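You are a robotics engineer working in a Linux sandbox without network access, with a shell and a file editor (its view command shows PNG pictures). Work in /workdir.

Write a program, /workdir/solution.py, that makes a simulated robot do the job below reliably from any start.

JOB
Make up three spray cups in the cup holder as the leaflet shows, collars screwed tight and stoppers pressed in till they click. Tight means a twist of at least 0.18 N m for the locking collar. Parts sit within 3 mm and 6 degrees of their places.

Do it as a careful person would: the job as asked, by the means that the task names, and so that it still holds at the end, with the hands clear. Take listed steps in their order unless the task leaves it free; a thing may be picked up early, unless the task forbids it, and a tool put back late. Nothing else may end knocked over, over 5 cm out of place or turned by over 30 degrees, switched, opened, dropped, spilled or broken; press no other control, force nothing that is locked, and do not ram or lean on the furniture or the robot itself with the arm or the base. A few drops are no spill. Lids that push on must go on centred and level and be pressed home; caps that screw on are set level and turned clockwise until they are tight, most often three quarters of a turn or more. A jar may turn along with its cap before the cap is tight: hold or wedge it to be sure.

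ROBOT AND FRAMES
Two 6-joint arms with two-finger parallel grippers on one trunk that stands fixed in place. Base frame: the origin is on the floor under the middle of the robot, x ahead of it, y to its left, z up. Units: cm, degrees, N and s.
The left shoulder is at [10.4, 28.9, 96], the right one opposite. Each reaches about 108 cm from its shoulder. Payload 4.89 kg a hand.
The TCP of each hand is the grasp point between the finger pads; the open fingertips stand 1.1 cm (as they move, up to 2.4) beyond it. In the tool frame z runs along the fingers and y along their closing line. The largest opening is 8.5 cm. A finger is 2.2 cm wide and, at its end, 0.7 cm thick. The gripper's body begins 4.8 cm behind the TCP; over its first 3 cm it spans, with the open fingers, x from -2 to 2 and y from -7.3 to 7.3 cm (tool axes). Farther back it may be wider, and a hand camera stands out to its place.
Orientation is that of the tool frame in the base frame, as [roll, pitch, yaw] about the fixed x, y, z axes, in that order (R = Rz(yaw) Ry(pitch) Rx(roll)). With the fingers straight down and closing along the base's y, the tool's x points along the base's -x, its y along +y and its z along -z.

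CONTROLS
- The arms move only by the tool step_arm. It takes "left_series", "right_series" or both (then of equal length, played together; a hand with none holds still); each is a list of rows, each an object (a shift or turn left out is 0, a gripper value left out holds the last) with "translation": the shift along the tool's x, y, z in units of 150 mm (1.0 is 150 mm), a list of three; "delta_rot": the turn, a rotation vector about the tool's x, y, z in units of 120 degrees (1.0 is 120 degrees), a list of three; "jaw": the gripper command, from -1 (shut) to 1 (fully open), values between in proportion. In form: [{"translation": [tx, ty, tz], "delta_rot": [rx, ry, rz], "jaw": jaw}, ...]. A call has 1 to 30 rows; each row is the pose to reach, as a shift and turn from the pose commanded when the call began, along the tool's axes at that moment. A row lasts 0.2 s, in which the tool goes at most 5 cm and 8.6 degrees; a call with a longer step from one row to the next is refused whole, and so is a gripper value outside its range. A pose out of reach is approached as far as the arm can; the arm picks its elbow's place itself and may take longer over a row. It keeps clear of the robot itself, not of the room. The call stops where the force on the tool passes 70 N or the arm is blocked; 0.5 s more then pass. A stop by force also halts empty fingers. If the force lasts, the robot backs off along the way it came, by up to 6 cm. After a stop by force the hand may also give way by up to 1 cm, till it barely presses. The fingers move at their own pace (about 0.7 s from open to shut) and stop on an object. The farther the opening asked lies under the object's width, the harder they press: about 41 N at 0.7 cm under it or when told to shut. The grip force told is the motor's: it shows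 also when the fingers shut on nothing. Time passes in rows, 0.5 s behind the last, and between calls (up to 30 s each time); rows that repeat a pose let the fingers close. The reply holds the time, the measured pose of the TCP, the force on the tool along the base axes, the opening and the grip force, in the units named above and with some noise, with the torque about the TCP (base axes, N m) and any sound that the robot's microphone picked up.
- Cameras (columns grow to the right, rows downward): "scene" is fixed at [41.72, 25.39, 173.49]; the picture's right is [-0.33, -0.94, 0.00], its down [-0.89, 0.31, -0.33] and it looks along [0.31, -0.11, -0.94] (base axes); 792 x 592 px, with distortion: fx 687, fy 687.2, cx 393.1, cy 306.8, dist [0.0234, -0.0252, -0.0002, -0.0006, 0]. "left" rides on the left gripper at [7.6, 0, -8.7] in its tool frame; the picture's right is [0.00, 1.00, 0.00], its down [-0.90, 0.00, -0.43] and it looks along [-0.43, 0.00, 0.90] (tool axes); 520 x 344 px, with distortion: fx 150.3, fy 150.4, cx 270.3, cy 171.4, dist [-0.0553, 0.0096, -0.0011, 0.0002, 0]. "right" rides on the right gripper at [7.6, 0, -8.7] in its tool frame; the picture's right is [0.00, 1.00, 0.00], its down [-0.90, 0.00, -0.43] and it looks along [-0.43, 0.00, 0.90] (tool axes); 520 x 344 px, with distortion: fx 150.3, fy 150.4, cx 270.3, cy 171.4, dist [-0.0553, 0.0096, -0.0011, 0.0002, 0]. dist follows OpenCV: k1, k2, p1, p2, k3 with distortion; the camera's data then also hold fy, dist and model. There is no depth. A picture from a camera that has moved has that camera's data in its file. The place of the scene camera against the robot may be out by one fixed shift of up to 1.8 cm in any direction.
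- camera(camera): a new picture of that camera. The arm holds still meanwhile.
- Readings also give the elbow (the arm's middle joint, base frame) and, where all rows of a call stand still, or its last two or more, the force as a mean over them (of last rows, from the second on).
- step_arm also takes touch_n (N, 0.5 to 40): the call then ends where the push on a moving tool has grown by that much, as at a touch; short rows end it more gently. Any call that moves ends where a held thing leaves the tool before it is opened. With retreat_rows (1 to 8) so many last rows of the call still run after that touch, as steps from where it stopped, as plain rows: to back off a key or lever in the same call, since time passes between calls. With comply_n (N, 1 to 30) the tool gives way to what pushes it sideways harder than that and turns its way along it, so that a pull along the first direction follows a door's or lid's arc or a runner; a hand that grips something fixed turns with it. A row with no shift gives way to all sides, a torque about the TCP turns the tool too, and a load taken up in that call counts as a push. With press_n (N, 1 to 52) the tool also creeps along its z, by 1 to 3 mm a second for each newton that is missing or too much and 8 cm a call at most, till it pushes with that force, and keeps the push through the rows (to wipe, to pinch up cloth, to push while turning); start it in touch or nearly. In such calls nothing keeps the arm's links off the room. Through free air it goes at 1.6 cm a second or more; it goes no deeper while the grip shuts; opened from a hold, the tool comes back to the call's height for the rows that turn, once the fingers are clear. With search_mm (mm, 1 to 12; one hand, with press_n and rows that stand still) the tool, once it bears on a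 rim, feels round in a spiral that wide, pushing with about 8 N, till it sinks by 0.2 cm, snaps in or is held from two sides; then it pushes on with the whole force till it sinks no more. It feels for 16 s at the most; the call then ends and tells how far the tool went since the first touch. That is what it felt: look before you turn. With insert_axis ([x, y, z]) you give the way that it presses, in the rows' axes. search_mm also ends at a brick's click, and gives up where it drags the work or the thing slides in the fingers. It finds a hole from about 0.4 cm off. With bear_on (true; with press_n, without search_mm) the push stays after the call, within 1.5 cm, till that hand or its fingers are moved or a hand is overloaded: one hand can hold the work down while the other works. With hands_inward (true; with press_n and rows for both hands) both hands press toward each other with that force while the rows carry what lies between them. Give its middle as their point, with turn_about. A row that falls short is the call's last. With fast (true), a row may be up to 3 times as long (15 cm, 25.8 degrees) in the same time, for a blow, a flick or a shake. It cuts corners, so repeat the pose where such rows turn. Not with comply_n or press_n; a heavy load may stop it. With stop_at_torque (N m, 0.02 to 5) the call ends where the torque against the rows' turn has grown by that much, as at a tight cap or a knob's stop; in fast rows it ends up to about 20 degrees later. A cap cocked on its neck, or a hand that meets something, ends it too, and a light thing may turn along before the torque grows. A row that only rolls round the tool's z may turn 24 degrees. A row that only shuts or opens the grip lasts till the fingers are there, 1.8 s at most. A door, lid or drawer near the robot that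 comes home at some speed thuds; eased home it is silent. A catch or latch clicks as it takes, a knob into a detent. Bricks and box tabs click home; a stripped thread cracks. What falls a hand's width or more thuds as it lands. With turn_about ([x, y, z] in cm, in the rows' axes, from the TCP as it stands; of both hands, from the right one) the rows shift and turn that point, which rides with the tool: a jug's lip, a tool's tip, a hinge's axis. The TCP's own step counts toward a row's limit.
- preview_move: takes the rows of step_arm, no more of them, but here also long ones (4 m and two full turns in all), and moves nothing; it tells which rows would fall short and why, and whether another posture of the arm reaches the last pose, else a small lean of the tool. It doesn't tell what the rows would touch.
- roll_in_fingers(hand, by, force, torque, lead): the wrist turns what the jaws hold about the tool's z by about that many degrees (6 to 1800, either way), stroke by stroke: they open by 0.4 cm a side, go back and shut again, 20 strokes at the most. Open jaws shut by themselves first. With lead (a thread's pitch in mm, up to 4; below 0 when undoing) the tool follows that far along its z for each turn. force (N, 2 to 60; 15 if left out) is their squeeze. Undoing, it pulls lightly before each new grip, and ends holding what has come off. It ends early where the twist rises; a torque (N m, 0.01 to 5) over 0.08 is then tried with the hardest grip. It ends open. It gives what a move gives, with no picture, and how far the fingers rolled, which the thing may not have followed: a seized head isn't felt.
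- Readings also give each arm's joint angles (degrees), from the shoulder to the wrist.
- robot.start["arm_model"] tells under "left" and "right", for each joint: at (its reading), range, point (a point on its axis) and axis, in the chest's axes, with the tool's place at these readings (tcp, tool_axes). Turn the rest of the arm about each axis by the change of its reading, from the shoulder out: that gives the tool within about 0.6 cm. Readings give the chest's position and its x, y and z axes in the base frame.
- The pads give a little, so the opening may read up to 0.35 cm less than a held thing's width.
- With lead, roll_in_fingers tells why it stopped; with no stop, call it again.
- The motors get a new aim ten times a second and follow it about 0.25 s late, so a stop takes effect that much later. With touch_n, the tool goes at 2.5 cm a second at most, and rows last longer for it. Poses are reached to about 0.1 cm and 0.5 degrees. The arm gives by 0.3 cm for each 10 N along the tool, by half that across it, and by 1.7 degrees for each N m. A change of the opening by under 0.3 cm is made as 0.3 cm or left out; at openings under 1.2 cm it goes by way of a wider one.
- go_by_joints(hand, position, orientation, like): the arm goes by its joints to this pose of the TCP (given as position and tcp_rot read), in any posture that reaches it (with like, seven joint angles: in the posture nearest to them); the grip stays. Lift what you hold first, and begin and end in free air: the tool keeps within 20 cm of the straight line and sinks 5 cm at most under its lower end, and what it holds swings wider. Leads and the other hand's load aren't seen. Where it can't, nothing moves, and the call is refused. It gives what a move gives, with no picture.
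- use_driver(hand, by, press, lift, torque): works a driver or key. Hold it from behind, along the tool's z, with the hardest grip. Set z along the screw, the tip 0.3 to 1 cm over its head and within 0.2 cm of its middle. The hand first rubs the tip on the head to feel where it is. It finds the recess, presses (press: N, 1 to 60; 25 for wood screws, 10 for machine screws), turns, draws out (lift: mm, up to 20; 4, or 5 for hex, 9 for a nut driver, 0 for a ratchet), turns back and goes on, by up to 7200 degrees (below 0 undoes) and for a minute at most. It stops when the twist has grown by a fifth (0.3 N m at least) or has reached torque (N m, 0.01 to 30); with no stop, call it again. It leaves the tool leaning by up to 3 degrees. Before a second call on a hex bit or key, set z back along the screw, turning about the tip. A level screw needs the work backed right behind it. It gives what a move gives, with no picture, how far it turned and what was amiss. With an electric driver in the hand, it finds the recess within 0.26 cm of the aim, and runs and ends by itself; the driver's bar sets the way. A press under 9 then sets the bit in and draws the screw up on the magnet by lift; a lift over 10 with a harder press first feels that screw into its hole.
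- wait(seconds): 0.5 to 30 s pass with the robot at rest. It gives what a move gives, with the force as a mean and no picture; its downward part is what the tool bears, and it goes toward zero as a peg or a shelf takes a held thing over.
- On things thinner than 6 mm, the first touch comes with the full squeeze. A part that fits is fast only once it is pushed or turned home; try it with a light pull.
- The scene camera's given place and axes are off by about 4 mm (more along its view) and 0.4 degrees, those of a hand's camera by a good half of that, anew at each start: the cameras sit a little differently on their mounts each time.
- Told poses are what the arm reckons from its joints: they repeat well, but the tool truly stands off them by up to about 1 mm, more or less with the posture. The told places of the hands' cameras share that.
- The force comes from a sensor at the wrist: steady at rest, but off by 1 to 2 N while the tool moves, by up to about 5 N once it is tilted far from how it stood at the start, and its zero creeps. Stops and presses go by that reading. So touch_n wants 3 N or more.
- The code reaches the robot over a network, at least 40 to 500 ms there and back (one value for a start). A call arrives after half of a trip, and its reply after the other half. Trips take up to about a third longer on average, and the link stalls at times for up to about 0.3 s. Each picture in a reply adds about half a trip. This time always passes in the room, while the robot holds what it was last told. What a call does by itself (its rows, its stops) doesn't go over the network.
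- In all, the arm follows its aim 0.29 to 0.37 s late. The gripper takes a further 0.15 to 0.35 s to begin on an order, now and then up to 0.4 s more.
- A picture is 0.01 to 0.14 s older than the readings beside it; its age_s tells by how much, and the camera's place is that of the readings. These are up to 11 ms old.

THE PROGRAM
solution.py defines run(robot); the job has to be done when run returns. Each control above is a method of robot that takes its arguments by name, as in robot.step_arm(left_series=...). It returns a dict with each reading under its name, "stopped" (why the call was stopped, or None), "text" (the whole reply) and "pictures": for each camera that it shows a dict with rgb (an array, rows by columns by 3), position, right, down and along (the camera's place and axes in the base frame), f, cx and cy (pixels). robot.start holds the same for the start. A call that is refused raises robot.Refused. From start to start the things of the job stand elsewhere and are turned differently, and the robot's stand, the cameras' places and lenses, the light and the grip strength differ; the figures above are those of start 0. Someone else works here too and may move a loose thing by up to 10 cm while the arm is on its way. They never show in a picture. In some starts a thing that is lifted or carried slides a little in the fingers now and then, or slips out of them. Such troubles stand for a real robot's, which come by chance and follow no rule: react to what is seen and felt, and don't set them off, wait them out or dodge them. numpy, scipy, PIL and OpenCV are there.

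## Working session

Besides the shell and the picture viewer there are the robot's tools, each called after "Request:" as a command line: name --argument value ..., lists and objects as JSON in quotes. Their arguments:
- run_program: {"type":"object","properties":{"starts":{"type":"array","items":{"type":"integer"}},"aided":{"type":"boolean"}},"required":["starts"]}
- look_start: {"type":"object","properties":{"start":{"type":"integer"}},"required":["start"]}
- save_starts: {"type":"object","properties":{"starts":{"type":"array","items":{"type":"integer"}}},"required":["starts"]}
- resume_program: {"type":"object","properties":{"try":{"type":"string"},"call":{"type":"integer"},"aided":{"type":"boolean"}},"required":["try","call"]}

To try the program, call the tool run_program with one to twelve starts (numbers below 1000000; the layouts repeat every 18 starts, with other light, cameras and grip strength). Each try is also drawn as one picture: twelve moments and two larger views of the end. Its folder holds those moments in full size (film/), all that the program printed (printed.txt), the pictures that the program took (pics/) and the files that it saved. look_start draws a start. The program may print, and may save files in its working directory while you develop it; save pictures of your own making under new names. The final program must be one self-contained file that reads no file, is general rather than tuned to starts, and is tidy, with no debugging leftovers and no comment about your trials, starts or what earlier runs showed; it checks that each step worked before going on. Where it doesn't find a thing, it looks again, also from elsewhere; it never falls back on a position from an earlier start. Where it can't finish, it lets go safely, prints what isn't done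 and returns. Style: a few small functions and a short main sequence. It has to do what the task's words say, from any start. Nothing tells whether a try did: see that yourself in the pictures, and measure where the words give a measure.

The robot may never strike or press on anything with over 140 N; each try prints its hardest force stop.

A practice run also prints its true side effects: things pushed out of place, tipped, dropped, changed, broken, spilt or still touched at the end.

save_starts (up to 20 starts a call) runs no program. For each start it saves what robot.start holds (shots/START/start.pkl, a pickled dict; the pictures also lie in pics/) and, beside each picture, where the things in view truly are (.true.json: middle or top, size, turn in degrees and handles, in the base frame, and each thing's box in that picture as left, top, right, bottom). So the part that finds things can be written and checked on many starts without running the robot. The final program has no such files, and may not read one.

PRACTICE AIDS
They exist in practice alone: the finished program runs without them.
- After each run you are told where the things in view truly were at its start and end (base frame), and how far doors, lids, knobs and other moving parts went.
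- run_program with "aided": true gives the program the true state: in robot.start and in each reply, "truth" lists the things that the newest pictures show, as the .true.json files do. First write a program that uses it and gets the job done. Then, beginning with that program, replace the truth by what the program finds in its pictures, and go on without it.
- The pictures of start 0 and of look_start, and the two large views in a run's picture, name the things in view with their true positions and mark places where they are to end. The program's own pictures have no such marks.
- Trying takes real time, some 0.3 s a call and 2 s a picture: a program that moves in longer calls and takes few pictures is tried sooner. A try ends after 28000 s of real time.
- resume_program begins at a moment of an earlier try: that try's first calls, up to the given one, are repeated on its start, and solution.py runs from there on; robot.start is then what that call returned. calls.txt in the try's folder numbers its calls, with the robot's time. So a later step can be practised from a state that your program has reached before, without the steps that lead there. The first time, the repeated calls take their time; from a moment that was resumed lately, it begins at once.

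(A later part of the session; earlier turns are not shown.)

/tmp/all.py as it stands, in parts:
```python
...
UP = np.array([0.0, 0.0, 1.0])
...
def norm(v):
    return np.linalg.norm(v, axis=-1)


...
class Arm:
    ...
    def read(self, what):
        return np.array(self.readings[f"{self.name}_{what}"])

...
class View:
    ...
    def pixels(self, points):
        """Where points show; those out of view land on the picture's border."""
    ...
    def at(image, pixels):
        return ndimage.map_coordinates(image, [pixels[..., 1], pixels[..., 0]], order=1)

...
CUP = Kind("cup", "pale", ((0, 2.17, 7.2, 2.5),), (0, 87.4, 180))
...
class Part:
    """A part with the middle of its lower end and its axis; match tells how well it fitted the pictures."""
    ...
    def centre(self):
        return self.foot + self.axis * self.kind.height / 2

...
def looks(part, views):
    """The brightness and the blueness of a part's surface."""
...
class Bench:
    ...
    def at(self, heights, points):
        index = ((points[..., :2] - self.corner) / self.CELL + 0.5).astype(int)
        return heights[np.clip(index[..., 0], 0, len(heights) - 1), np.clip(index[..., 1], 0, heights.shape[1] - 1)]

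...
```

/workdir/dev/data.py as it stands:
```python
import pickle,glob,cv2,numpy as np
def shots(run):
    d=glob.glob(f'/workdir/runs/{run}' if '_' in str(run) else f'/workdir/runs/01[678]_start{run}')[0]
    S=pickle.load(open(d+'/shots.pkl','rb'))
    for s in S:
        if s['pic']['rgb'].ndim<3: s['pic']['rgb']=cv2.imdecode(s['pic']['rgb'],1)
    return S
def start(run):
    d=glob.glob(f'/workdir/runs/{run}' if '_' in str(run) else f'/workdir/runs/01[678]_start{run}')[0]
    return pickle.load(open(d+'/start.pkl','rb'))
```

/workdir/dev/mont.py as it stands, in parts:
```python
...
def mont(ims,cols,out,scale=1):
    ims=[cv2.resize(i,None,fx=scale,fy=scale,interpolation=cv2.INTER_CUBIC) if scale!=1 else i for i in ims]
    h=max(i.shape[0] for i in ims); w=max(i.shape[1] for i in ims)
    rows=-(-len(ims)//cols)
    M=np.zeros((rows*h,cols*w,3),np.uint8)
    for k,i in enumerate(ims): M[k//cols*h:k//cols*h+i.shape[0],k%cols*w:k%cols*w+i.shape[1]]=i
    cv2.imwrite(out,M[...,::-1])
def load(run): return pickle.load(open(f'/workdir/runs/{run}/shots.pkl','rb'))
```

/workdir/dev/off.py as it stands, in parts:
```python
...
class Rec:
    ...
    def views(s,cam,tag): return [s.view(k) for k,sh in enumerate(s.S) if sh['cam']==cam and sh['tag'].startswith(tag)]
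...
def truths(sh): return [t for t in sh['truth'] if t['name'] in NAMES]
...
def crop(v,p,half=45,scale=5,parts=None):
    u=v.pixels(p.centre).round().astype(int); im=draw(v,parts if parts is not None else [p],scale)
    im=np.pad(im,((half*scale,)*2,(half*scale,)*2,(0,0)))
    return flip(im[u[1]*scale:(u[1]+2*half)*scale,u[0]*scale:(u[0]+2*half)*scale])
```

```bash
cd /workdir; cat dev/e8.py dev/wrap.py dev/acc.py
```

```text
def run(robot):
    rd=dict(robot.start); import time
    print('wall',time.strftime('%X'))
    L,R=Arm(robot,'left',rd),Arm(robot,'right',rd)
    def both(pl,pr):
        P=[a.path(a.pose,(np.array(p[0],float),p[1]),4.7) if p else [a.pose] for a,p in((L,pl),(R,pr))]
        while max(map(len,P))>0:
            n=min(20,max(map(len,P))); S=[]
            for a,ps in zip((L,R),P):
                o,s=a.pose; ps=ps or [a.pose]; ps=(ps+[ps[-1]]*n)[:n]
                S.append([{"translation":((p-o)@s/15).tolist(),"delta_rot":(Rotation.from_matrix(s.T@x).as_rotvec(degrees=True)/120).tolist()} for p,x in ps])
            rd.update(robot.step_arm(left_series=S[0],right_series=S[1])); P=[p[n:] for p in P]
    def snap(tag,*arms):
        PROXY.tag=tag
        for a in arms: robot.camera(camera=a.name)
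    snap('start',L,R)
    both(([76,16,106],DOWN),([74,-24,106],DOWN)); snap('first',L,R)
    T=PROXY.truth+robot.start['truth']
    HS={(82.9,9):0,(72.9,9):0,(67.9,4):0,(72.9,-1):0,(62.9,-1):0,(77.9,4):0,(72.9,4):0,(77.9,-1):0,(82.9,4):0,(67.9,-1):0}
    pic=robot.camera(camera='left')['pictures']['left']; PROXY.shots.pop()
    g=cv2.cvtColor(pic['rgb'],cv2.COLOR_RGB2GRAY).astype(np.float32)
    K=np.array([[pic['f'],0,pic['cx']],[0,pic['fy'],pic['cy']],[0,0,1.]]); Rc=np.array([pic['right'],pic['down'],pic['along']])
    def val(P):
        uv=cv2.projectPoints((P-pic['position'])@Rc.T,np.zeros(3),np.zeros(3),K,np.array(pic['dist']))[0].reshape(-1,2)
        return ndimage.map_coordinates(g,uv.T[::-1],order=1)
    def score(h):
        P=np.array([[h[0]+dx,h[1]+dy,75.] for dx in np.arange(-4,4.1,1) for dy in np.arange(-12,12.1,1)])
        Q=np.array([[h[0]+dx,h[1]+dy,74.] for dx in (-6,6) for dy in np.arange(-10,10.1,1)])
        return np.median(val(Q))/np.percentile(val(P),60)
    hx,hy=max(HS,key=score); print('holder',hx,hy); PROXY.last['holder']=(hx,hy)
    H=np.array([hx,hy,0.])
    for a in (L,R):
        if a is R: both(([hx-8,hy+38,97],DOWN),None)
        p=H+[-5,3*a.side,89]
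        a.move((p+12*UP,DOWN))
        for i,roll in enumerate((-135,-45,45,135)):
            if i==0: a.move((p,a.axes_at(p,-UP,roll)))
            else: a.spin(90)
            snap('calib',a)
        a.move((p+8*UP,DOWN))
    for dx,dy in((-6,19),(-6,38),(5,38),(5,19)):
        both((H+[dx,dy,96],DOWN),(H+[min(dx,86-hx),-dy,96],DOWN)); snap('survey',L,R)
    ts=[t for t in PROXY.truth if t['name'] not in('cup board','lid board','cup holder')]
    ls=sorted([t for t in ts if 'cup' in t['name']],key=lambda t:t['centre'][1]); rs=sorted([t for t in ts if 'cup' not in t['name']],key=lambda t:t['centre'][1])
    def above(a,t):
        z=90 if a is L else 86
        for tilt in (0,15,30):
            ax=turn([0,-tilt,0])@DOWN; p=np.array(t['centre'])-(z-t['centre'][2])*ax[:,2]/-ax[2,2]
            if a.stretch(p,ax[:,2])<80 and p[0]<hx+9: break
        return p,ax
    for i in range(9):
        pl=above(L,ls[i]) if i<len(ls) else None; pr=above(R,rs[i]) if i<len(rs) else None
        both(pl,pr)
        if pl: snap('close '+str(ls[i]['centre']),L)
        if pr: snap('close '+str(rs[i]['centre']),R)
    print('wall',time.strftime('%X'))


# ---- dev wrapper
import pickle as _pk, time as _time, traceback as _tb
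class _Proxy:
    def __init__(s,robot):
        s.r=robot; s.start=robot.start; s.Refused=robot.Refused; s.log=open('log.txt','w'); s.shots=[]; s.last=dict(robot.start); s.n=0; s.truth=robot.start.get('truth'); s.t0=_time.time(); s.tag=''
    def note(s,*a): print('#',*a,file=s.log,flush=True)
    def __getattr__(s,name):
        def f(**k):
            r=getattr(s.r,name)(**k); s.n+=1
            s.last.update({a:b for a,b in r.items() if a!='pictures'})
            if r.get('truth'): s.truth=r['truth']
            l=s.last
            if name=='camera':
                pic=dict(r['pictures'][k['camera']]); pic['rgb']=cv2.imencode('.png',pic['rgb'])[1]
                s.shots.append(dict({a:b for a,b in l.items() if a not in('pictures','text','arm_model')},pic=pic,cam=k['camera'],n=s.n,tag=s.tag))
                print(s.n,'camera',k['camera'],'shot',len(s.shots)-1,file=s.log,flush=True)
            else:
                hs=[h for h in('left','right') if h+'_series' in k or k.get('hand')==h] or ['left','right']
                extra=[x[:110] for x in r['text'].split('\n') if not x.startswith(('left_','right_','chest','clock','left j','right j'))]
                for h in hs:
                    print(s.n,f"t{l['clock']} r{_time.time()-s.t0:.0f}",h[0].upper(),len(k.get(h+'_series',[])),{a:(np.round(b,2).tolist() if a=='insert_axis' else b) for a,b in k.items() if 'series' not in a} or '',l[h+'_position'],l[h+'_tcp_rot'],'F',l[h+'_contact_force'],'M',l[h+'_moment'],'o',l[h+'_opening'],l[h+'_finger_force'],*extra,file=s.log,flush=True)
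            return r
        return f
_run=run
def run(robot):
    global PROXY
    PROXY=_Proxy(robot)
    try: _run(PROXY)
    finally:
        _pk.dump(PROXY.shots,open('shots.pkl','wb')); _pk.dump({a:b for a,b in robot.start.items() if a!='pictures'},open('start.pkl','wb'))
def tnear(name,xy):
    return min([t for t in PROXY.truth if t['name']==name],key=lambda t:np.hypot(t['centre'][0]-xy[0],t['centre'][1]-xy[1]))
def trel(H,a,tag=''):
    c=tnear('outer cup',H); k=tnear('locking collar',H); l=PROXY.last; h=a.name
    print(tag,'t',l['clock'],'z',l[h+'_position'][2],'yaw',l[h+'_tcp_rot'][2],'F',l[h+'_contact_force'],'Mz',l[h+'_moment'][2],'o',l[h+'_opening'],'cup',c['yaw'],c['tilt'],'col',k['yaw'],k['centre'][2],'rel',(c['yaw']-k['yaw'])%360,(l['stopped'] or '')[:70])
exec(open('/workdir/dev/off.py').read())
E={}
for n in range(18,33):
    r=calibrated(n)
    for cam in('left','right'):
        sv=r.views(cam,'survey'); cl=r.views(cam,'close'); ro=(r.arms[cam].rings-r.rings).mean(0)
        for t in truths(sv[0].shot):
            k=NAMES[t['name']]
            if (k.colour=='pale')!=(cam=='left') or t['tilt']>1: continue
            p=Part(k,np.array(t['centre'])-UP*k.height/2+[.3,-.3,.3],UP)
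            t0=time.time(); q=fit(p,sv); dt=time.time()-t0
            E.setdefault(k.name+' survey',[]).append([*(q.centre-t['centre']),q.tilt,q.bias,q.match,dt])
            c=[v for v in cl if v.shot['tag']=='close '+str(t['centre'])]
            if c:
                q=fit(p,c); E.setdefault(k.name+' close free',[]).append([*(q.centre-t['centre']),q.tilt,q.bias,q.match,dt])
                q=fit(replace(p,foot=p.foot-.3*UP),c,slack=(2,2,.01,.1,.1,.1)); E.setdefault(k.name+' close',[]).append([*(q.centre-t['centre']),q.tilt,q.bias,q.match,dt])
for k,e in sorted(E.items()):
    e=np.array(e); print(f'{k:20}',len(e),'mean',e.mean(0),'sd',e.std(0)[:6],'max',abs(e).max(0)[:4],'min',e[:,5].min().round(2))
```

View /workdir/start0/pics/000_scene.png

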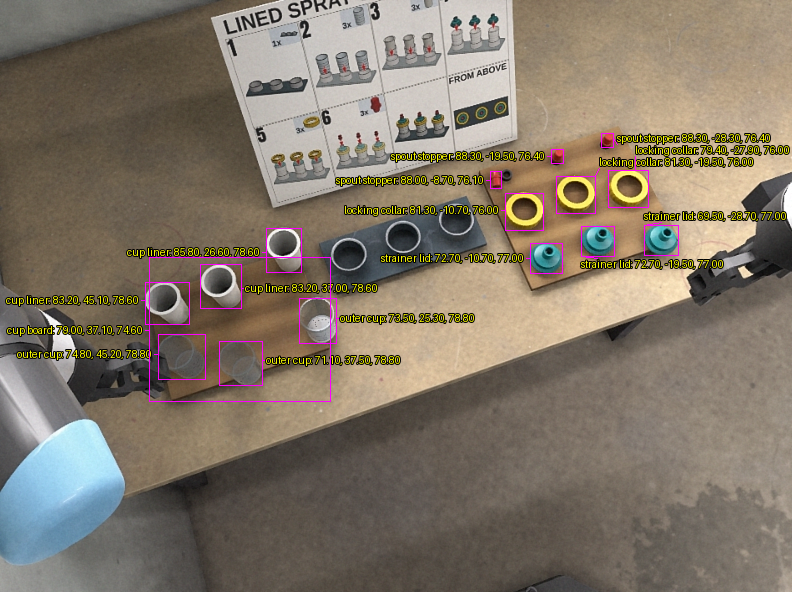

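```bash
cd /workdir; cat tab.py; python tab.py 2>/dev/null | cut -c1-260 | head -130
```

```text
import json,glob,pickle
for s in range(18):
    seen={}
    for c in ['scene','left','right']:
        for t in json.load(open(f'shots/{s}/pics/000_{c}.true.json'))['things']:
            seen[(t['name'],tuple(t['centre']))]=t
    st=pickle.load(open(f'shots/{s}/start.pkl','rb'))
    p=st['pictures']['scene']
    print('== start',s,'cam',p['position'],p['along'],p['f'],p['rgb'].shape, 'hand f',st['pictures']['left']['f'],st['pictures']['left']['rgb'].shape,st['left_position'],st['right_position'])
    for k in sorted(seen):
        t=seen[k]; print('   ',t['name'],t['centre'],t['size'],'yaw',t['yaw'],'tilt',t['tilt'],t['foot_top_z'], {a:b for a,b in t.items() if a not in('name','centre','size','yaw','tilt','foot_top_z','box')} or '')
== start 0 cam [ 41.72  25.39 173.49] [ 0.3098 -0.1081 -0.9446] 687.0 (592, 792, 3) hand f 150.3 (344, 520, 3) [62.74, 47.07, 107.76] [53.39, -17.05, 107.87]
    cup board [79.0, 37.1, 74.6] [24.0, 17.0, 1.2] yaw -90.0 tilt 0 [74.0, 75.2] 
    cup liner [83.2, 37.0, 78.6] [5.0, 5.0, 6.8] yaw -90.0 tilt 0 [75.2, 82.0] 
    cup liner [83.2, 45.1, 78.6] [5.0, 5.0, 6.8] yaw -90.0 tilt 0 [75.2, 82.0] 
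    cup liner [85.8, 26.6, 78.6] [5.0, 5.0, 6.8] yaw 65.0 tilt 0 [75.2, 82.0] 
    locking collar [79.4, -27.9, 76.0] [5.8, 5.8, 1.6] yaw 180.0 tilt 0 [75.2, 76.7] 
    locking collar [81.3, -19.5, 76.0] [5.8, 5.8, 1.6] yaw -90.0 tilt 0 [75.2, 76.7] 
    locking collar [81.3, -10.7, 76.0] [5.8, 5.8, 1.6] yaw -90.0 tilt 0 [75.2, 76.7] 
    outer cup [71.1, 37.5, 78.8] [5.0, 5.0, 7.2] yaw 26.0 tilt 0 [75.2, 82.4] 
    outer cup [73.5, 25.3, 78.8] [5.0, 5.0, 7.2] yaw 21.0 tilt 0 [75.2, 82.4] 
    outer cup [74.8, 45.2, 78.8] [5.0, 5.0, 7.2] yaw -90.0 tilt 0 [75.2, 82.4] 
    spout stopper [88.0, -8.7, 76.1] [1.8, 1.8, 2.5] yaw 167.0 tilt 99 [75.0, 77.2] 
    spout stopper [88.3, -28.3, 76.4] [1.8, 1.8, 2.5] yaw -90.0 tilt 0 [75.2, 77.7] 
    spout stopper [88.3, -19.5, 76.4] [1.8, 1.8, 2.5] yaw -90.0 tilt 0 [75.2, 77.7] 
    strainer lid [69.5, -28.7, 77.0] [5.0, 5.0, 3.6] yaw -21.0 tilt 0 [75.2, 78.8] 
    strainer lid [72.7, -19.5, 77.0] [5.0, 5.0, 3.6] yaw -90.0 tilt 0 [75.2, 78.8] 
    strainer lid [72.7, -10.7, 77.0] [5.0, 5.0, 3.6] yaw -90.0 tilt 0 [75.2, 78.8] 
== start 1 cam [ 41.21 -17.05 180.23] [ 0.218   0.2944 -0.9305] 676.0 (592, 792, 3) hand f 150.3 (344, 520, 3) [62.85, 41.64, 98.46] [55.64, -6.71, 100.5]
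    cup board [68.9, 37.0, 74.6] [24.0, 17.0, 1.2] yaw -90.0 tilt 0 [74.0, 75.2] 
    cup liner [60.8, 21.7, 77.4] [5.0, 5.0, 6.8] yaw 24.0 tilt 0 [74.0, 80.8] 
    cup liner [71.9, 48.7, 78.6] [5.0, 5.0, 6.8] yaw 83.0 tilt 0 [75.2, 82.1] 
    cup liner [81.2, 34.0, 76.1] [5.0, 5.0, 6.8] yaw 114.0 tilt 84 [73.1, 79.2] 
    locking collar [69.4, -32.6, 75.8] [5.8, 5.8, 1.6] yaw -112.0 tilt 21 [73.7, 77.9] 
    locking collar [71.3, -19.5, 76.0] [5.8, 5.8, 1.6] yaw -90.0 tilt 0 [75.2, 76.7] 
    locking collar [71.3, -10.7, 76.0] [5.8, 5.8, 1.6] yaw -90.0 tilt 0 [75.2, 76.7] 
    outer cup [54.6, 44.3, 76.3] [5.0, 5.0, 7.2] yaw 85.0 tilt 87 [72.6, 79.9] 
    outer cup [64.7, 37.0, 78.8] [5.0, 5.0, 7.2] yaw -90.0 tilt 0 [75.2, 82.4] 
    outer cup [75.1, 37.5, 78.8] [5.0, 5.0, 7.2] yaw 139.0 tilt 0 [75.2, 82.4] 
    spout stopper [77.7, -15.3, 76.1] [1.8, 1.8, 2.5] yaw -60.0 tilt 99 [74.8, 77.3] 
    spout stopper [78.3, -19.5, 76.4] [1.8, 1.8, 2.5] yaw -90.0 tilt 0 [75.2, 77.7] 
    spout stopper [85.8, -30.5, 74.9] [1.8, 1.8, 2.5] yaw 151.0 tilt 99 [73.4, 76.3] 
    strainer lid [60.7, -30.2, 77.0] [5.0, 5.0, 3.6] yaw -126.0 tilt 0 [75.2, 78.8] 
    strainer lid [62.7, -19.5, 77.0] [5.0, 5.0, 3.6] yaw -90.0 tilt 0 [75.2, 78.8] 
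    strainer lid [62.7, -10.7, 77.0] [5.0, 5.0, 3.6] yaw -90.0 tilt 0 [75.2, 78.8] 
== start 2 cam [ 32.95  18.15 181.89] [ 0.2092 -0.057  -0.9762] 701.5 (592, 792, 3) hand f 150.3 (344, 520, 3) [65.62, 42.14, 103.55] [67.63, -16.71, 100.94]
    cup liner [71.2, 24.5, 78.6] [5.0, 5.0, 6.8] yaw 95.0 tilt 0 [75.2, 82.0] 
    cup liner [71.9, 42.1, 78.6] [5.0, 5.0, 6.8] yaw 91.0 tilt 0 [75.2, 82.1] 
    cup liner [72.4, 31.3, 78.6] [5.0, 5.0, 6.8] yaw -173.0 tilt 0 [75.2, 82.0] 
    lid board [64.9, -24.5, 75.0] [25.0, 22.0, 2.0] yaw -90.0 tilt 0 [74.0, 76.0] 
    locking collar [66.3, -33.3, 76.0] [5.8, 5.8, 1.6] yaw -90.0 tilt 0 [75.2, 76.7] 
    locking collar [66.3, -24.5, 76.0] [5.8, 5.8, 1.6] yaw -90.0 tilt 0 [75.2, 76.7] 
    locking collar [66.3, -15.7, 76.0] [5.8, 5.8, 1.6] yaw -90.0 tilt 0 [75.2, 76.7] 
    outer cup [52.9, 41.7, 76.3] [5.0, 5.0, 7.2] yaw 92.0 tilt 87 [72.6, 79.9] 
    outer cup [59.5, 21.7, 78.8] [5.0, 5.0, 7.2] yaw 126.0 tilt 0 [75.2, 82.4] 
    outer cup [61.8, 30.5, 78.8] [5.0, 5.0, 7.2] yaw -88.0 tilt 0 [75.2, 82.4] 
    spout stopper [73.3, -24.5, 76.4] [1.8, 1.8, 2.5] yaw -90.0 tilt 0 [75.2, 77.7] 
    spout stopper [73.3, -15.7, 76.4] [1.8, 1.8, 2.5] yaw -90.0 tilt 0 [75.2, 77.7] 
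    spout stopper [74.2, -39.4, 74.9] [1.8, 1.8, 2.5] yaw -175.0 tilt 99 [73.4, 76.3] 
    strainer lid [56.3, -36.4, 77.0] [5.0, 5.0, 3.6] yaw -122.0 tilt 0 [75.2, 78.8] 
    strainer lid [57.7, -15.7, 77.0] [5.0, 5.0, 3.6] yaw -90.0 tilt 0 [75.2, 78.8] 
    strainer lid [58.4, -26.3, 77.0] [5.0, 5.0, 3.6] yaw -146.0 tilt 0 [75.2, 78.8] 
== start 3 cam [ 15.58 -60.81 146.81] [ 0.4785  0.5072 -0.7168] 809.0 (592, 792, 3) hand f 150.3 (344, 520, 3) [56.02, 40.26, 106.54] [55.32, -9.24, 104.89]
    cup board [66.3, 32.0, 74.6] [24.0, 17.0, 1.2] yaw -96.0 tilt 0 [74.0, 75.2] 
    cup liner [70.4, 31.5, 78.6] [5.0, 5.0, 6.8] yaw -96.0 tilt 0 [75.2, 82.0] 
    cup liner [71.7, 24.9, 78.6] [5.0, 5.0, 6.8] yaw 79.0 tilt 0 [75.2, 82.0] 
    cup liner [71.9, 42.7, 78.6] [5.0, 5.0, 6.8] yaw -156.0 tilt 0 [75.2, 82.0] 
    locking collar [65.1, -24.4, 76.0] [5.8, 5.8, 1.6] yaw -172.0 tilt 0 [75.2, 76.7] 
    locking collar [65.9, -36.1, 76.0] [5.8, 5.8, 1.6] yaw -112.0 tilt 0 [75.2, 76.7] 
    locking collar [68.0, -16.9, 76.0] [5.8, 5.8, 1.6] yaw 88.0 tilt 0 [75.2, 76.7] 
    outer cup [54.1, 43.9, 76.3] [5.0, 5.0, 7.2] yaw 71.0 tilt 87 [73.2, 79.4] 
    outer cup [60.8, 21.9, 78.8] [5.0, 5.0, 7.2] yaw -1.0 tilt 0 [75.2, 82.4] 
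    outer cup [62.1, 32.4, 78.8] [5.0, 5.0, 7.2] yaw -96.0 tilt 0 [75.2, 82.4] 
    spout stopper [73.3, -24.5, 76.4] [1.8, 1.8, 2.5] yaw -90.0 tilt 0 [75.2, 77.7] 
    spout stopper [73.3, -15.7, 76.4] [1.8, 1.8, 2.5] yaw -90.0 tilt 0 [75.2, 77.7] 
    spout stopper [78.2, -32.0, 74.9] [1.8, 1.8, 2.5] yaw -12.0 tilt 99 [73.6, 76.1] 
    strainer lid [53.7, -38.6, 76.4] [5.0, 5.0, 3.6] yaw -88.0 tilt 27 [73.5, 79.3] 
    strainer lid [57.7, -24.5, 77.0] [5.0, 5.0, 3.6] yaw -90.0 tilt 0 [75.2, 78.8] 
    strainer lid [58.1, -13.4, 77.0] [5.0, 5.0, 3.6] yaw 138.0 tilt 0 [75.2, 78.8] 
== start 4 cam [ 42.35  20.04 179.44] [ 0.2093 -0.1358 -0.9684] 696.7 (592, 792, 3) hand f 150.3 (344, 520, 3) [57.04, 25.16, 101.94] [65.06, -23.45, 100.73]
    cup liner [75.4, 17.4, 78.6] [5.0, 5.0, 6.8] yaw -146.0 tilt 0 [75.2, 82.0] 
    cup liner [76.6, 27.5, 78.6] [5.0, 5.0, 6.8] yaw -69.0 tilt 0 [75.2, 82.0] 
    cup liner [82.5, 35.9, 76.1] [5.0, 5.0, 6.8] yaw -80.0 tilt 84 [72.3, 79.9] 
    lid board [69.9, -29.5, 75.0] [25.0, 22.0, 2.0] yaw -90.0 tilt 0 [74.0, 76.0] 
    locking collar [71.3, -20.7, 76.0] [5.8, 5.8, 1.6] yaw -90.0 tilt 0 [75.2, 76.7] 
    locking collar [72.4, -30.3, 76.0] [5.8, 5.8, 1.6] yaw 104.0 tilt 0 [75.2, 76.7] 
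    locking collar [74.5, -41.7, 76.0] [5.8, 5.8, 1.6] yaw -118.0 tilt 0 [75.2, 76.7] 
    outer cup [63.4, 9.5, 76.3] [5.0, 5.0, 7.2] yaw -11.0 tilt 87 [73.2, 79.4] 
    outer cup [64.7, 27.0, 78.8] [5.0, 5.0, 7.2] yaw -90.0 tilt 0 [75.2, 82.4] 
    outer cup [69.5, 37.7, 78.8] [5.0, 5.0, 7.2] yaw -150.0 tilt 0 [75.2, 82.4] 
    spout stopper [78.1, -27.0, 76.1] [1.8, 1.8, 2.5] yaw 168.0 tilt 99 [75.0, 77.2] 
    spout stopper [78.3, -20.7, 76.4] [1.8, 1.8, 2.5] yaw -90.0 tilt 0 [75.2, 77.7] 
    spout stopper [80.8, -38.6, 76.1] [1.8, 1.8, 2.5] yaw -102.0 tilt 99 [75.0, 77.2] 
    strainer lid [60.4, -43.3, 76.5] [5.0, 5.0, 3.6] yaw -76.0 tilt 32 [73.4, 79.6] 
    strainer lid [62.7, -29.5, 77.0] [5.0, 5.0, 3.6] yaw -90.0 tilt 0 [75.2, 78.8] 
    strainer lid [62.9, -18.8, 77.0] [5.0, 5.0, 3.6] yaw 167.0 tilt 0 [75.2, 78.8] 
== start 5 cam [ 26.67   6.39 178.78] [ 0.2586 -0.0235 -0.9657] 704.6 (592, 792, 3) hand f 150.3 (344, 520, 3) [64.95, 38.87, 103.7] [61.15, -26.23, 107.39]
    cup board [58.9, 27.0, 74.6] [24.0, 17.0, 1.2] yaw -90.0 tilt 0 [74.0, 75.2] 
    cup liner [61.5, 16.2, 78.6] [5.0, 5.0, 6.8] yaw 170.0 tilt 0 [75.2, 82.0] 
    cup liner [65.4, 34.8, 78.6] [5.0, 5.0, 6.8] yaw -36.0 tilt 0 [75.2, 82.0] 
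    cup liner [73.7, 25.9, 76.1] [5.0, 5.0, 6.8] yaw -101.0 tilt 84 [72.6, 79.6] 
    locking collar [60.8, -41.3, 76.0] [5.8, 5.8, 1.6] yaw 35.0 tilt 0 [75.2, 76.7] 
    locking collar [61.3, -29.5, 76.0] [5.8, 5.8, 1.6] yaw -90.0 tilt 0 [75.2, 76.7] 
    locking collar [62.2, -18.5, 76.0] [5.8, 5.8, 1.6] yaw 171.0 tilt 0 [75.2, 76.7] 
    outer cup [54.6, 16.6, 78.8] [5.0, 5.0, 7.2] yaw -179.0 tilt 0 [75.2, 82.4] 
    outer cup [54.7, 27.0, 78.8] [5.0, 5.0, 7.2] yaw -90.0 tilt 0 [75.2, 82.4] 
    outer cup [54.7, 35.1, 78.8] [5.0, 5.0, 7.2] yaw -90.0 tilt 0 [75.2, 82.4] 
    spout stopper [66.8, -25.0, 76.1] [1.8, 1.8, 2.5] yaw -46.0 tilt 99 [75.0, 77.2] 
    spout stopper [68.3, -29.5, 76.4] [1.8, 1.8, 2.5] yaw -90.0 tilt 0 [75.2, 77.7] 
    spout stopper [73.5, -41.2, 74.9] [1.8, 1.8, 2.5] yaw 111.0 tilt 99 [73.4, 76.3] 
    strainer lid [51.5, -41.8, 77.0] [5.0, 5.0, 3.6] yaw -87.0 tilt 0 [75.2, 78.8] 
    strainer lid [52.7, -20.7, 77.0] [5.0, 5.0, 3.6] yaw -90.0 tilt 0 [75.2, 78.8] 
    strainer lid [54.0, -29.9, 77.0] [5.0, 5.0, 3.6] yaw -74.0 tilt 0 [75.2, 78.8] 
== start 6 cam [  10.49 -105.38  137.38] [ 0.4627  0.7907 -0.4008] 809.0 (592, 792, 3) hand f 150.3 (344, 520, 3) [63.08, 33.28, 105.5] [62.85, -15.66, 105.31]
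    cup board [73.9, 32.0, 74.6] [24.0, 17.0, 1.2] yaw -90.0 tilt 0 [74.0, 75.2] 
    cup liner [78.1, 40.1, 78.6] [5.0, 5.0, 6.8] yaw -90.0 tilt 0 [75.2, 82.0] 
    cup liner [81.5, 31.9, 78.6] [5.0, 5.0, 6.8] yaw -96.0 tilt 0 [75.2, 82.0] 
    cup liner [85.9, 24.4, 76.1] [5.0, 5.0, 6.8] yaw -90.0 tilt 84 [72.3, 79.9] 
    locking collar [76.4, -16.7, 76.0] [5.8, 5.8, 1.6] yaw -87.0 tilt 0 [75.2, 76.7] 
    locking collar [76.8, -25.5, 76.0] [5.8, 5.8, 1.6] yaw -87.0 tilt 0 [75.2, 76.7] 
    locking collar [77.2, -34.3, 76.0] [5.8, 5.8, 1.6] yaw -87.0 tilt 0 [75.2, 76.7] 
    outer cup [66.1, 29.4, 78.8] [5.0, 5.0, 7.2] yaw 91.0 tilt 0 [75.2, 82.4] 
    outer cup [70.6, 48.5, 76.3] [5.0, 5.0, 7.2] yaw 0.0 tilt 87 [73.2, 79.4] 
    outer cup [73.6, 31.1, 78.8] [5.0, 5.0, 7.2] yaw 2.0 tilt 0 [75.2, 82.4] 
    spout stopper [81.9, -13.8, 76.1] [1.8, 1.8, 2.5] yaw 127.0 tilt 99 [74.8, 77.3] 
    spout stopper [82.3, -21.3, 76.1] [1.8, 1.8, 2.5] yaw -79.0 tilt 99 [74.8, 77.3] 
    spout stopper [88.1, -38.2, 74.9] [1.8, 1.8, 2.5] yaw -67.0 tilt 99 [73.6, 76.1] 
    strainer lid [63.5, -35.8, 76.5] [5.0, 5.0, 3.6] yaw 14.0 tilt 32 [73.4, 79.5] 
    strainer lid [67.8, -17.1, 77.0] [5.0, 5.0, 3.6] yaw -87.0 tilt 0 [75.2, 78.8] 
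    strainer lid [68.2, -25.9, 77.0] [5.0, 5.0, 3.6] yaw -87.0 tilt 0 [75.2, 78.8] 
== start 7 cam [ 26.7  -10.3  177.84] [ 0.3806  0.1488 -0.9127] 742.3 (592, 792, 3) hand f 150.3 (344, 520, 3) [65.52, 28.55, 100.01] [65.01, -29.82, 107.13]
    cup board [71.2, 27.1, 74.6] [24.0, 17.0, 1.2] yaw -99.0 tilt 0 [74.0, 75.2] 
    cup liner [74.1, 18.4, 78.6] [5.0, 5.0, 6.8] yaw -99.0 tilt 0 [75.2, 82.0] 
    cup liner [75.4, 26.4, 78.6] [5.0, 5.0, 6.8] yaw -99.0 tilt 0 [75.2, 82.0] 
    cup liner [78.7, 43.4, 76.1] [5.0, 5.0, 6.8] yaw -17.0 tilt 84 [72.3, 79.9] 
    locking collar [71.3, -38.3, 76.0] [5.8, 5.8, 1.6] yaw -90.0 tilt 0 [75.2, 76.7] 
    locking collar [71.3, -29.5, 76.0] [5.8, 5.8, 1.6] yaw -90.0 tilt 0 [75.2, 76.7] 
    locking collar [71.3, -20.7, 76.0] [5.8, 5.8, 1.6] yaw -90.0 tilt 0 [75.2, 76.7] 
    outer cup [63.3, 13.6, 77.6] [5.0, 5.0, 7.2] yaw 137.0 tilt 0 [74.0, 81.2] 
    outer cup [64.8, 27.3, 78.8] [5.0, 5.0, 7.2] yaw -131.0 tilt 0 [75.2, 82.4] 
    outer cup [69.6, 35.7, 78.8] [5.0, 5.0, 7.2] yaw 75.0 tilt 0 [75.2, 82.4] 
```

```bash
cd /workdir; cat > /tmp/t.py <<'E'
import json
H={0:(82.9,9),1:(72.9,9),2:(67.9,4),3:(67.9,4),9:(67.9,4),4:(72.9,-1),7:(72.9,-1),11:(72.9,-1),15:(72.9,-1),5:(62.9,-1),6:(77.9,4),16:(77.9,4),8:(72.9,4),10:(77.9,-1),14:(77.9,-1),12:(82.9,4),17:(82.9,4),13:(67.9,-1)}
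for s in range(18):
    seen={}
    for c in ['scene','left','right']:
        for t in json.load(open(f'shots/{s}/pics/000_{c}.true.json'))['things']:
            seen[(t['name'],tuple(t['centre']))]=t
    print(s,H[s],len([k for k in seen if 'board' not in k[0]]),'|',' '.join(f"{k[0].split()[1][:4]}({t['centre'][0]:.0f},{t['centre'][1]:.0f},{t['centre'][2]:.1f})t{t['tilt']}" for k,t in sorted(seen.items()) if 'board' not in k[0] and (t['tilt']>1 or t['foot_top_z'][0]<75)))
E
python /tmp/t.py; cat /tmp/looks.txt | sort | awk '{print}' | head -100 | column -c 200
```

```text
0 (82.9, 9) 15 | stop(88,-9,76.1)t99
1 (72.9, 9) 15 | line(61,22,77.4)t0 line(81,34,76.1)t84 coll(69,-33,75.8)t21 cup(55,44,76.3)t87 stop(78,-15,76.1)t99 stop(86,-30,74.9)t99
2 (67.9, 4) 15 | cup(53,42,76.3)t87 stop(74,-39,74.9)t99
3 (67.9, 4) 15 | cup(54,44,76.3)t87 stop(78,-32,74.9)t99 lid(54,-39,76.4)t27
4 (72.9, -1) 15 | line(82,36,76.1)t84 cup(63,10,76.3)t87 stop(78,-27,76.1)t99 stop(81,-39,76.1)t99 lid(60,-43,76.5)t32
5 (62.9, -1) 15 | line(74,26,76.1)t84 stop(67,-25,76.1)t99 stop(74,-41,74.9)t99
6 (77.9, 4) 15 | line(86,24,76.1)t84 cup(71,48,76.3)t87 stop(82,-14,76.1)t99 stop(82,-21,76.1)t99 stop(88,-38,74.9)t99 lid(64,-36,76.5)t32
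7 (72.9, -1) 15 | line(79,43,76.1)t84 cup(63,14,77.6)t0 stop(76,-24,76.1)t99 stop(78,-32,76.1)t99 stop(82,-37,74.9)t99
8 (72.9, 4) 15 | line(81,41,76.1)t84 line(82,31,76.1)t84 cup(64,17,77.6)t0 stop(78,-20,76.1)t99 lid(60,-38,76.4)t30
9 (67.9, 4) 15 | 
10 (77.9, -1) 15 | line(67,13,77.4)t0 stop(82,-28,76.1)t93 stop(84,-43,75.2)t180
11 (72.9, -1) 15 | line(82,20,76.1)t84 cup(64,13,77.6)t0 stop(77,-40,76.1)t99 stop(77,-32,76.1)t99
12 (82.9, 4) 15 | line(93,31,76.1)t84 cup(70,49,76.3)t87 stop(94,-15,74.9)t99 lid(70,-38,76.5)t31
13 (67.9, -1) 15 | line(76,18,77.3)t59 cup(60,44,76.3)t87 stop(78,-33,74.9)t99
14 (77.9, -1) 15 | cup(69,10,76.3)t87 stop(80,-22,76.1)t99 stop(82,-25,76.1)t99
15 (72.9, -1) 15 | stop(80,-38,76.1)t99
16 (77.9, 4) 15 | line(66,18,77.4)t0 stop(82,-23,76.1)t99
17 (82.9, 4) 15 | line(89,33,77.4)t0 stop(88,-40,74.9)t99bash: column: command not found
```

```bash
cd /workdir; python - <<'E'
import numpy as np
rows=[l.split() for l in open('/tmp/looks.txt')]
for k in('cup','ner'):
  for ly in (0,1):
    a=np.array([[float(x) for x in r[1:]] for r in rows if r[0]==k and (float(r[1])>5)==ly])
    if len(a): print(k,ly,len(a),'bright',np.sort(a[:,1]),'blue',np.sort(a[:,2]))
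E
ls runs | tail -30 | tr '\n' ' '; cat dev/mont.py; sed -n 1,200p dev/e7.py | head -90
```

```text
cup 0 23 bright [-0.37 -0.24 -0.21 -0.17 -0.13 -0.12 -0.11 -0.1  -0.07 -0.06 -0.03  0.01
  0.02  0.03  0.04  0.04  0.04  0.05  0.13  0.14  0.21  0.34  0.34] blue [0.25 0.25 0.26 0.26 0.27 0.28 0.29 0.29 0.3  0.3  0.31 0.32 0.32 0.33
 0.33 0.34 0.34 0.34 0.36 0.36 0.36 0.37 0.42]
cup 1 8 bright [-0.21 -0.05 -0.01  0.02  0.03  0.07  0.18  0.19] blue [0.38 0.43 0.43 0.44 0.46 0.46 0.46 0.48]
ner 0 42 bright [-0.23  0.04  0.06  0.1   0.12  0.18  0.18  0.2   0.21  0.25  0.38  0.38
  0.39  0.4   0.4   0.42  0.43  0.44  0.47  0.48  0.48  0.48  0.5   0.5
  0.5   0.51  0.52  0.53  0.54  0.54  0.55  0.55  0.56  0.56  0.58  0.59
  0.6   0.61  0.62  0.63  0.64  0.64] blue [0.24 0.24 0.26 0.27 0.27 0.27 0.27 0.27 0.27 0.28 0.28 0.28 0.28 0.28
 0.28 0.29 0.29 0.29 0.29 0.29 0.29 0.29 0.29 0.29 0.29 0.29 0.3  0.3
 0.3  0.3  0.3  0.3  0.3  0.3  0.3  0.31 0.31 0.32 0.32 0.33 0.33 0.46]
ner 1 27 bright [0.13 0.25 0.27 0.32 0.33 0.34 0.36 0.37 0.37 0.37 0.37 0.39 0.41 0.42
 0.42 0.43 0.45 0.45 0.46 0.47 0.49 0.5  0.51 0.51 0.52 0.53 0.55] blue [0.23 0.23 0.23 0.23 0.25 0.25 0.25 0.26 0.26 0.26 0.27 0.27 0.27 0.27
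 0.27 0.27 0.28 0.28 0.28 0.28 0.29 0.29 0.29 0.29 0.29 0.3  0.3 ]
002_start1 003_start0 004_start0 005_start0 006_start0 007_start0 008_start0 009_start0 010_start0 011_start0 012_start0 013_start0 014_start0 015_start0 016_start18 016_start19 016_start20 017_start21 017_start22 017_start23 017_start24 017_start25 017_start26 017_start27 017_start28 017_start29 017_start30 017_start31 017_start32 import sys,pickle,cv2,numpy as np
def mont(ims,cols,out,scale=1):
    ims=[cv2.resize(i,None,fx=scale,fy=scale,interpolation=cv2.INTER_CUBIC) if scale!=1 else i for i in ims]
    h=max(i.shape[0] for i in ims); w=max(i.shape[1] for i in ims)
    rows=-(-len(ims)//cols)
    M=np.zeros((rows*h,cols*w,3),np.uint8)
    for k,i in enumerate(ims): M[k//cols*h:k//cols*h+i.shape[0],k%cols*w:k%cols*w+i.shape[1]]=i
    cv2.imwrite(out,M[...,::-1])
def load(run): return pickle.load(open(f'/workdir/runs/{run}/shots.pkl','rb'))
def run(robot):
    rd=dict(robot.start)
    if 'arm_model' not in robot.start: robot.start['arm_model']={'left':{'point':[[6,42,0]]},'right':{'point':[[6,-42,0]]}}
    a=Arm(robot,'right',rd); H=[82.9,0.2]
    a.move(([*H,90],DOWN)); a.shift(-2*UP,pace=.5,touch_n=4)
    for f in (20,26,32,40,48):
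        a.step([{}]*8,press_n=f); s=tnear('spout stopper',H); print(f,a.read('position'),a.read('contact_force'),s['centre'],s['tilt'],[x for x in rd['text'].split('\n') if not x.startswith(('left','right','chest','clock','stops'))])
    a.shift(4*UP); a.shift(4*UP)
    print([k for k in rd])
    a.grip(8); R=turn([0,0,20])@turn([0,-55,0])@DOWN@turn([0,0,180])
    a.move(([70,-5,100],DOWN)); 
    robot.camera(camera='right')
```

```bash
cd /workdir; cat > /tmp/t.py <<'E'
exec(open('/workdir/dev/off.py').read())
ims=[]
for n in (18,19,22,24,26,30,31):
    r=Rec(n); r.views('left','first'); V=r.views('left','survey')
    T=sorted([t for t in truths(V[0].shot) if 'cup' in t['name']],key=lambda t:t['name'])
    for t in T:
        p=Part(CUP,np.array(t['centre'])-3.6*UP,UP)
        v=min(V,key=lambda v:norm(v.position+[6,0,0]-p.centre)+50*(v.at(v.clear,v.pixels(p.centre[None]))[0]<.5))
        ims.append(crop(v,p,45,2,[]))
mont(ims,6,'/workdir/pics/a.png')
E
python /tmp/t.py
```

```text
(no output)
```

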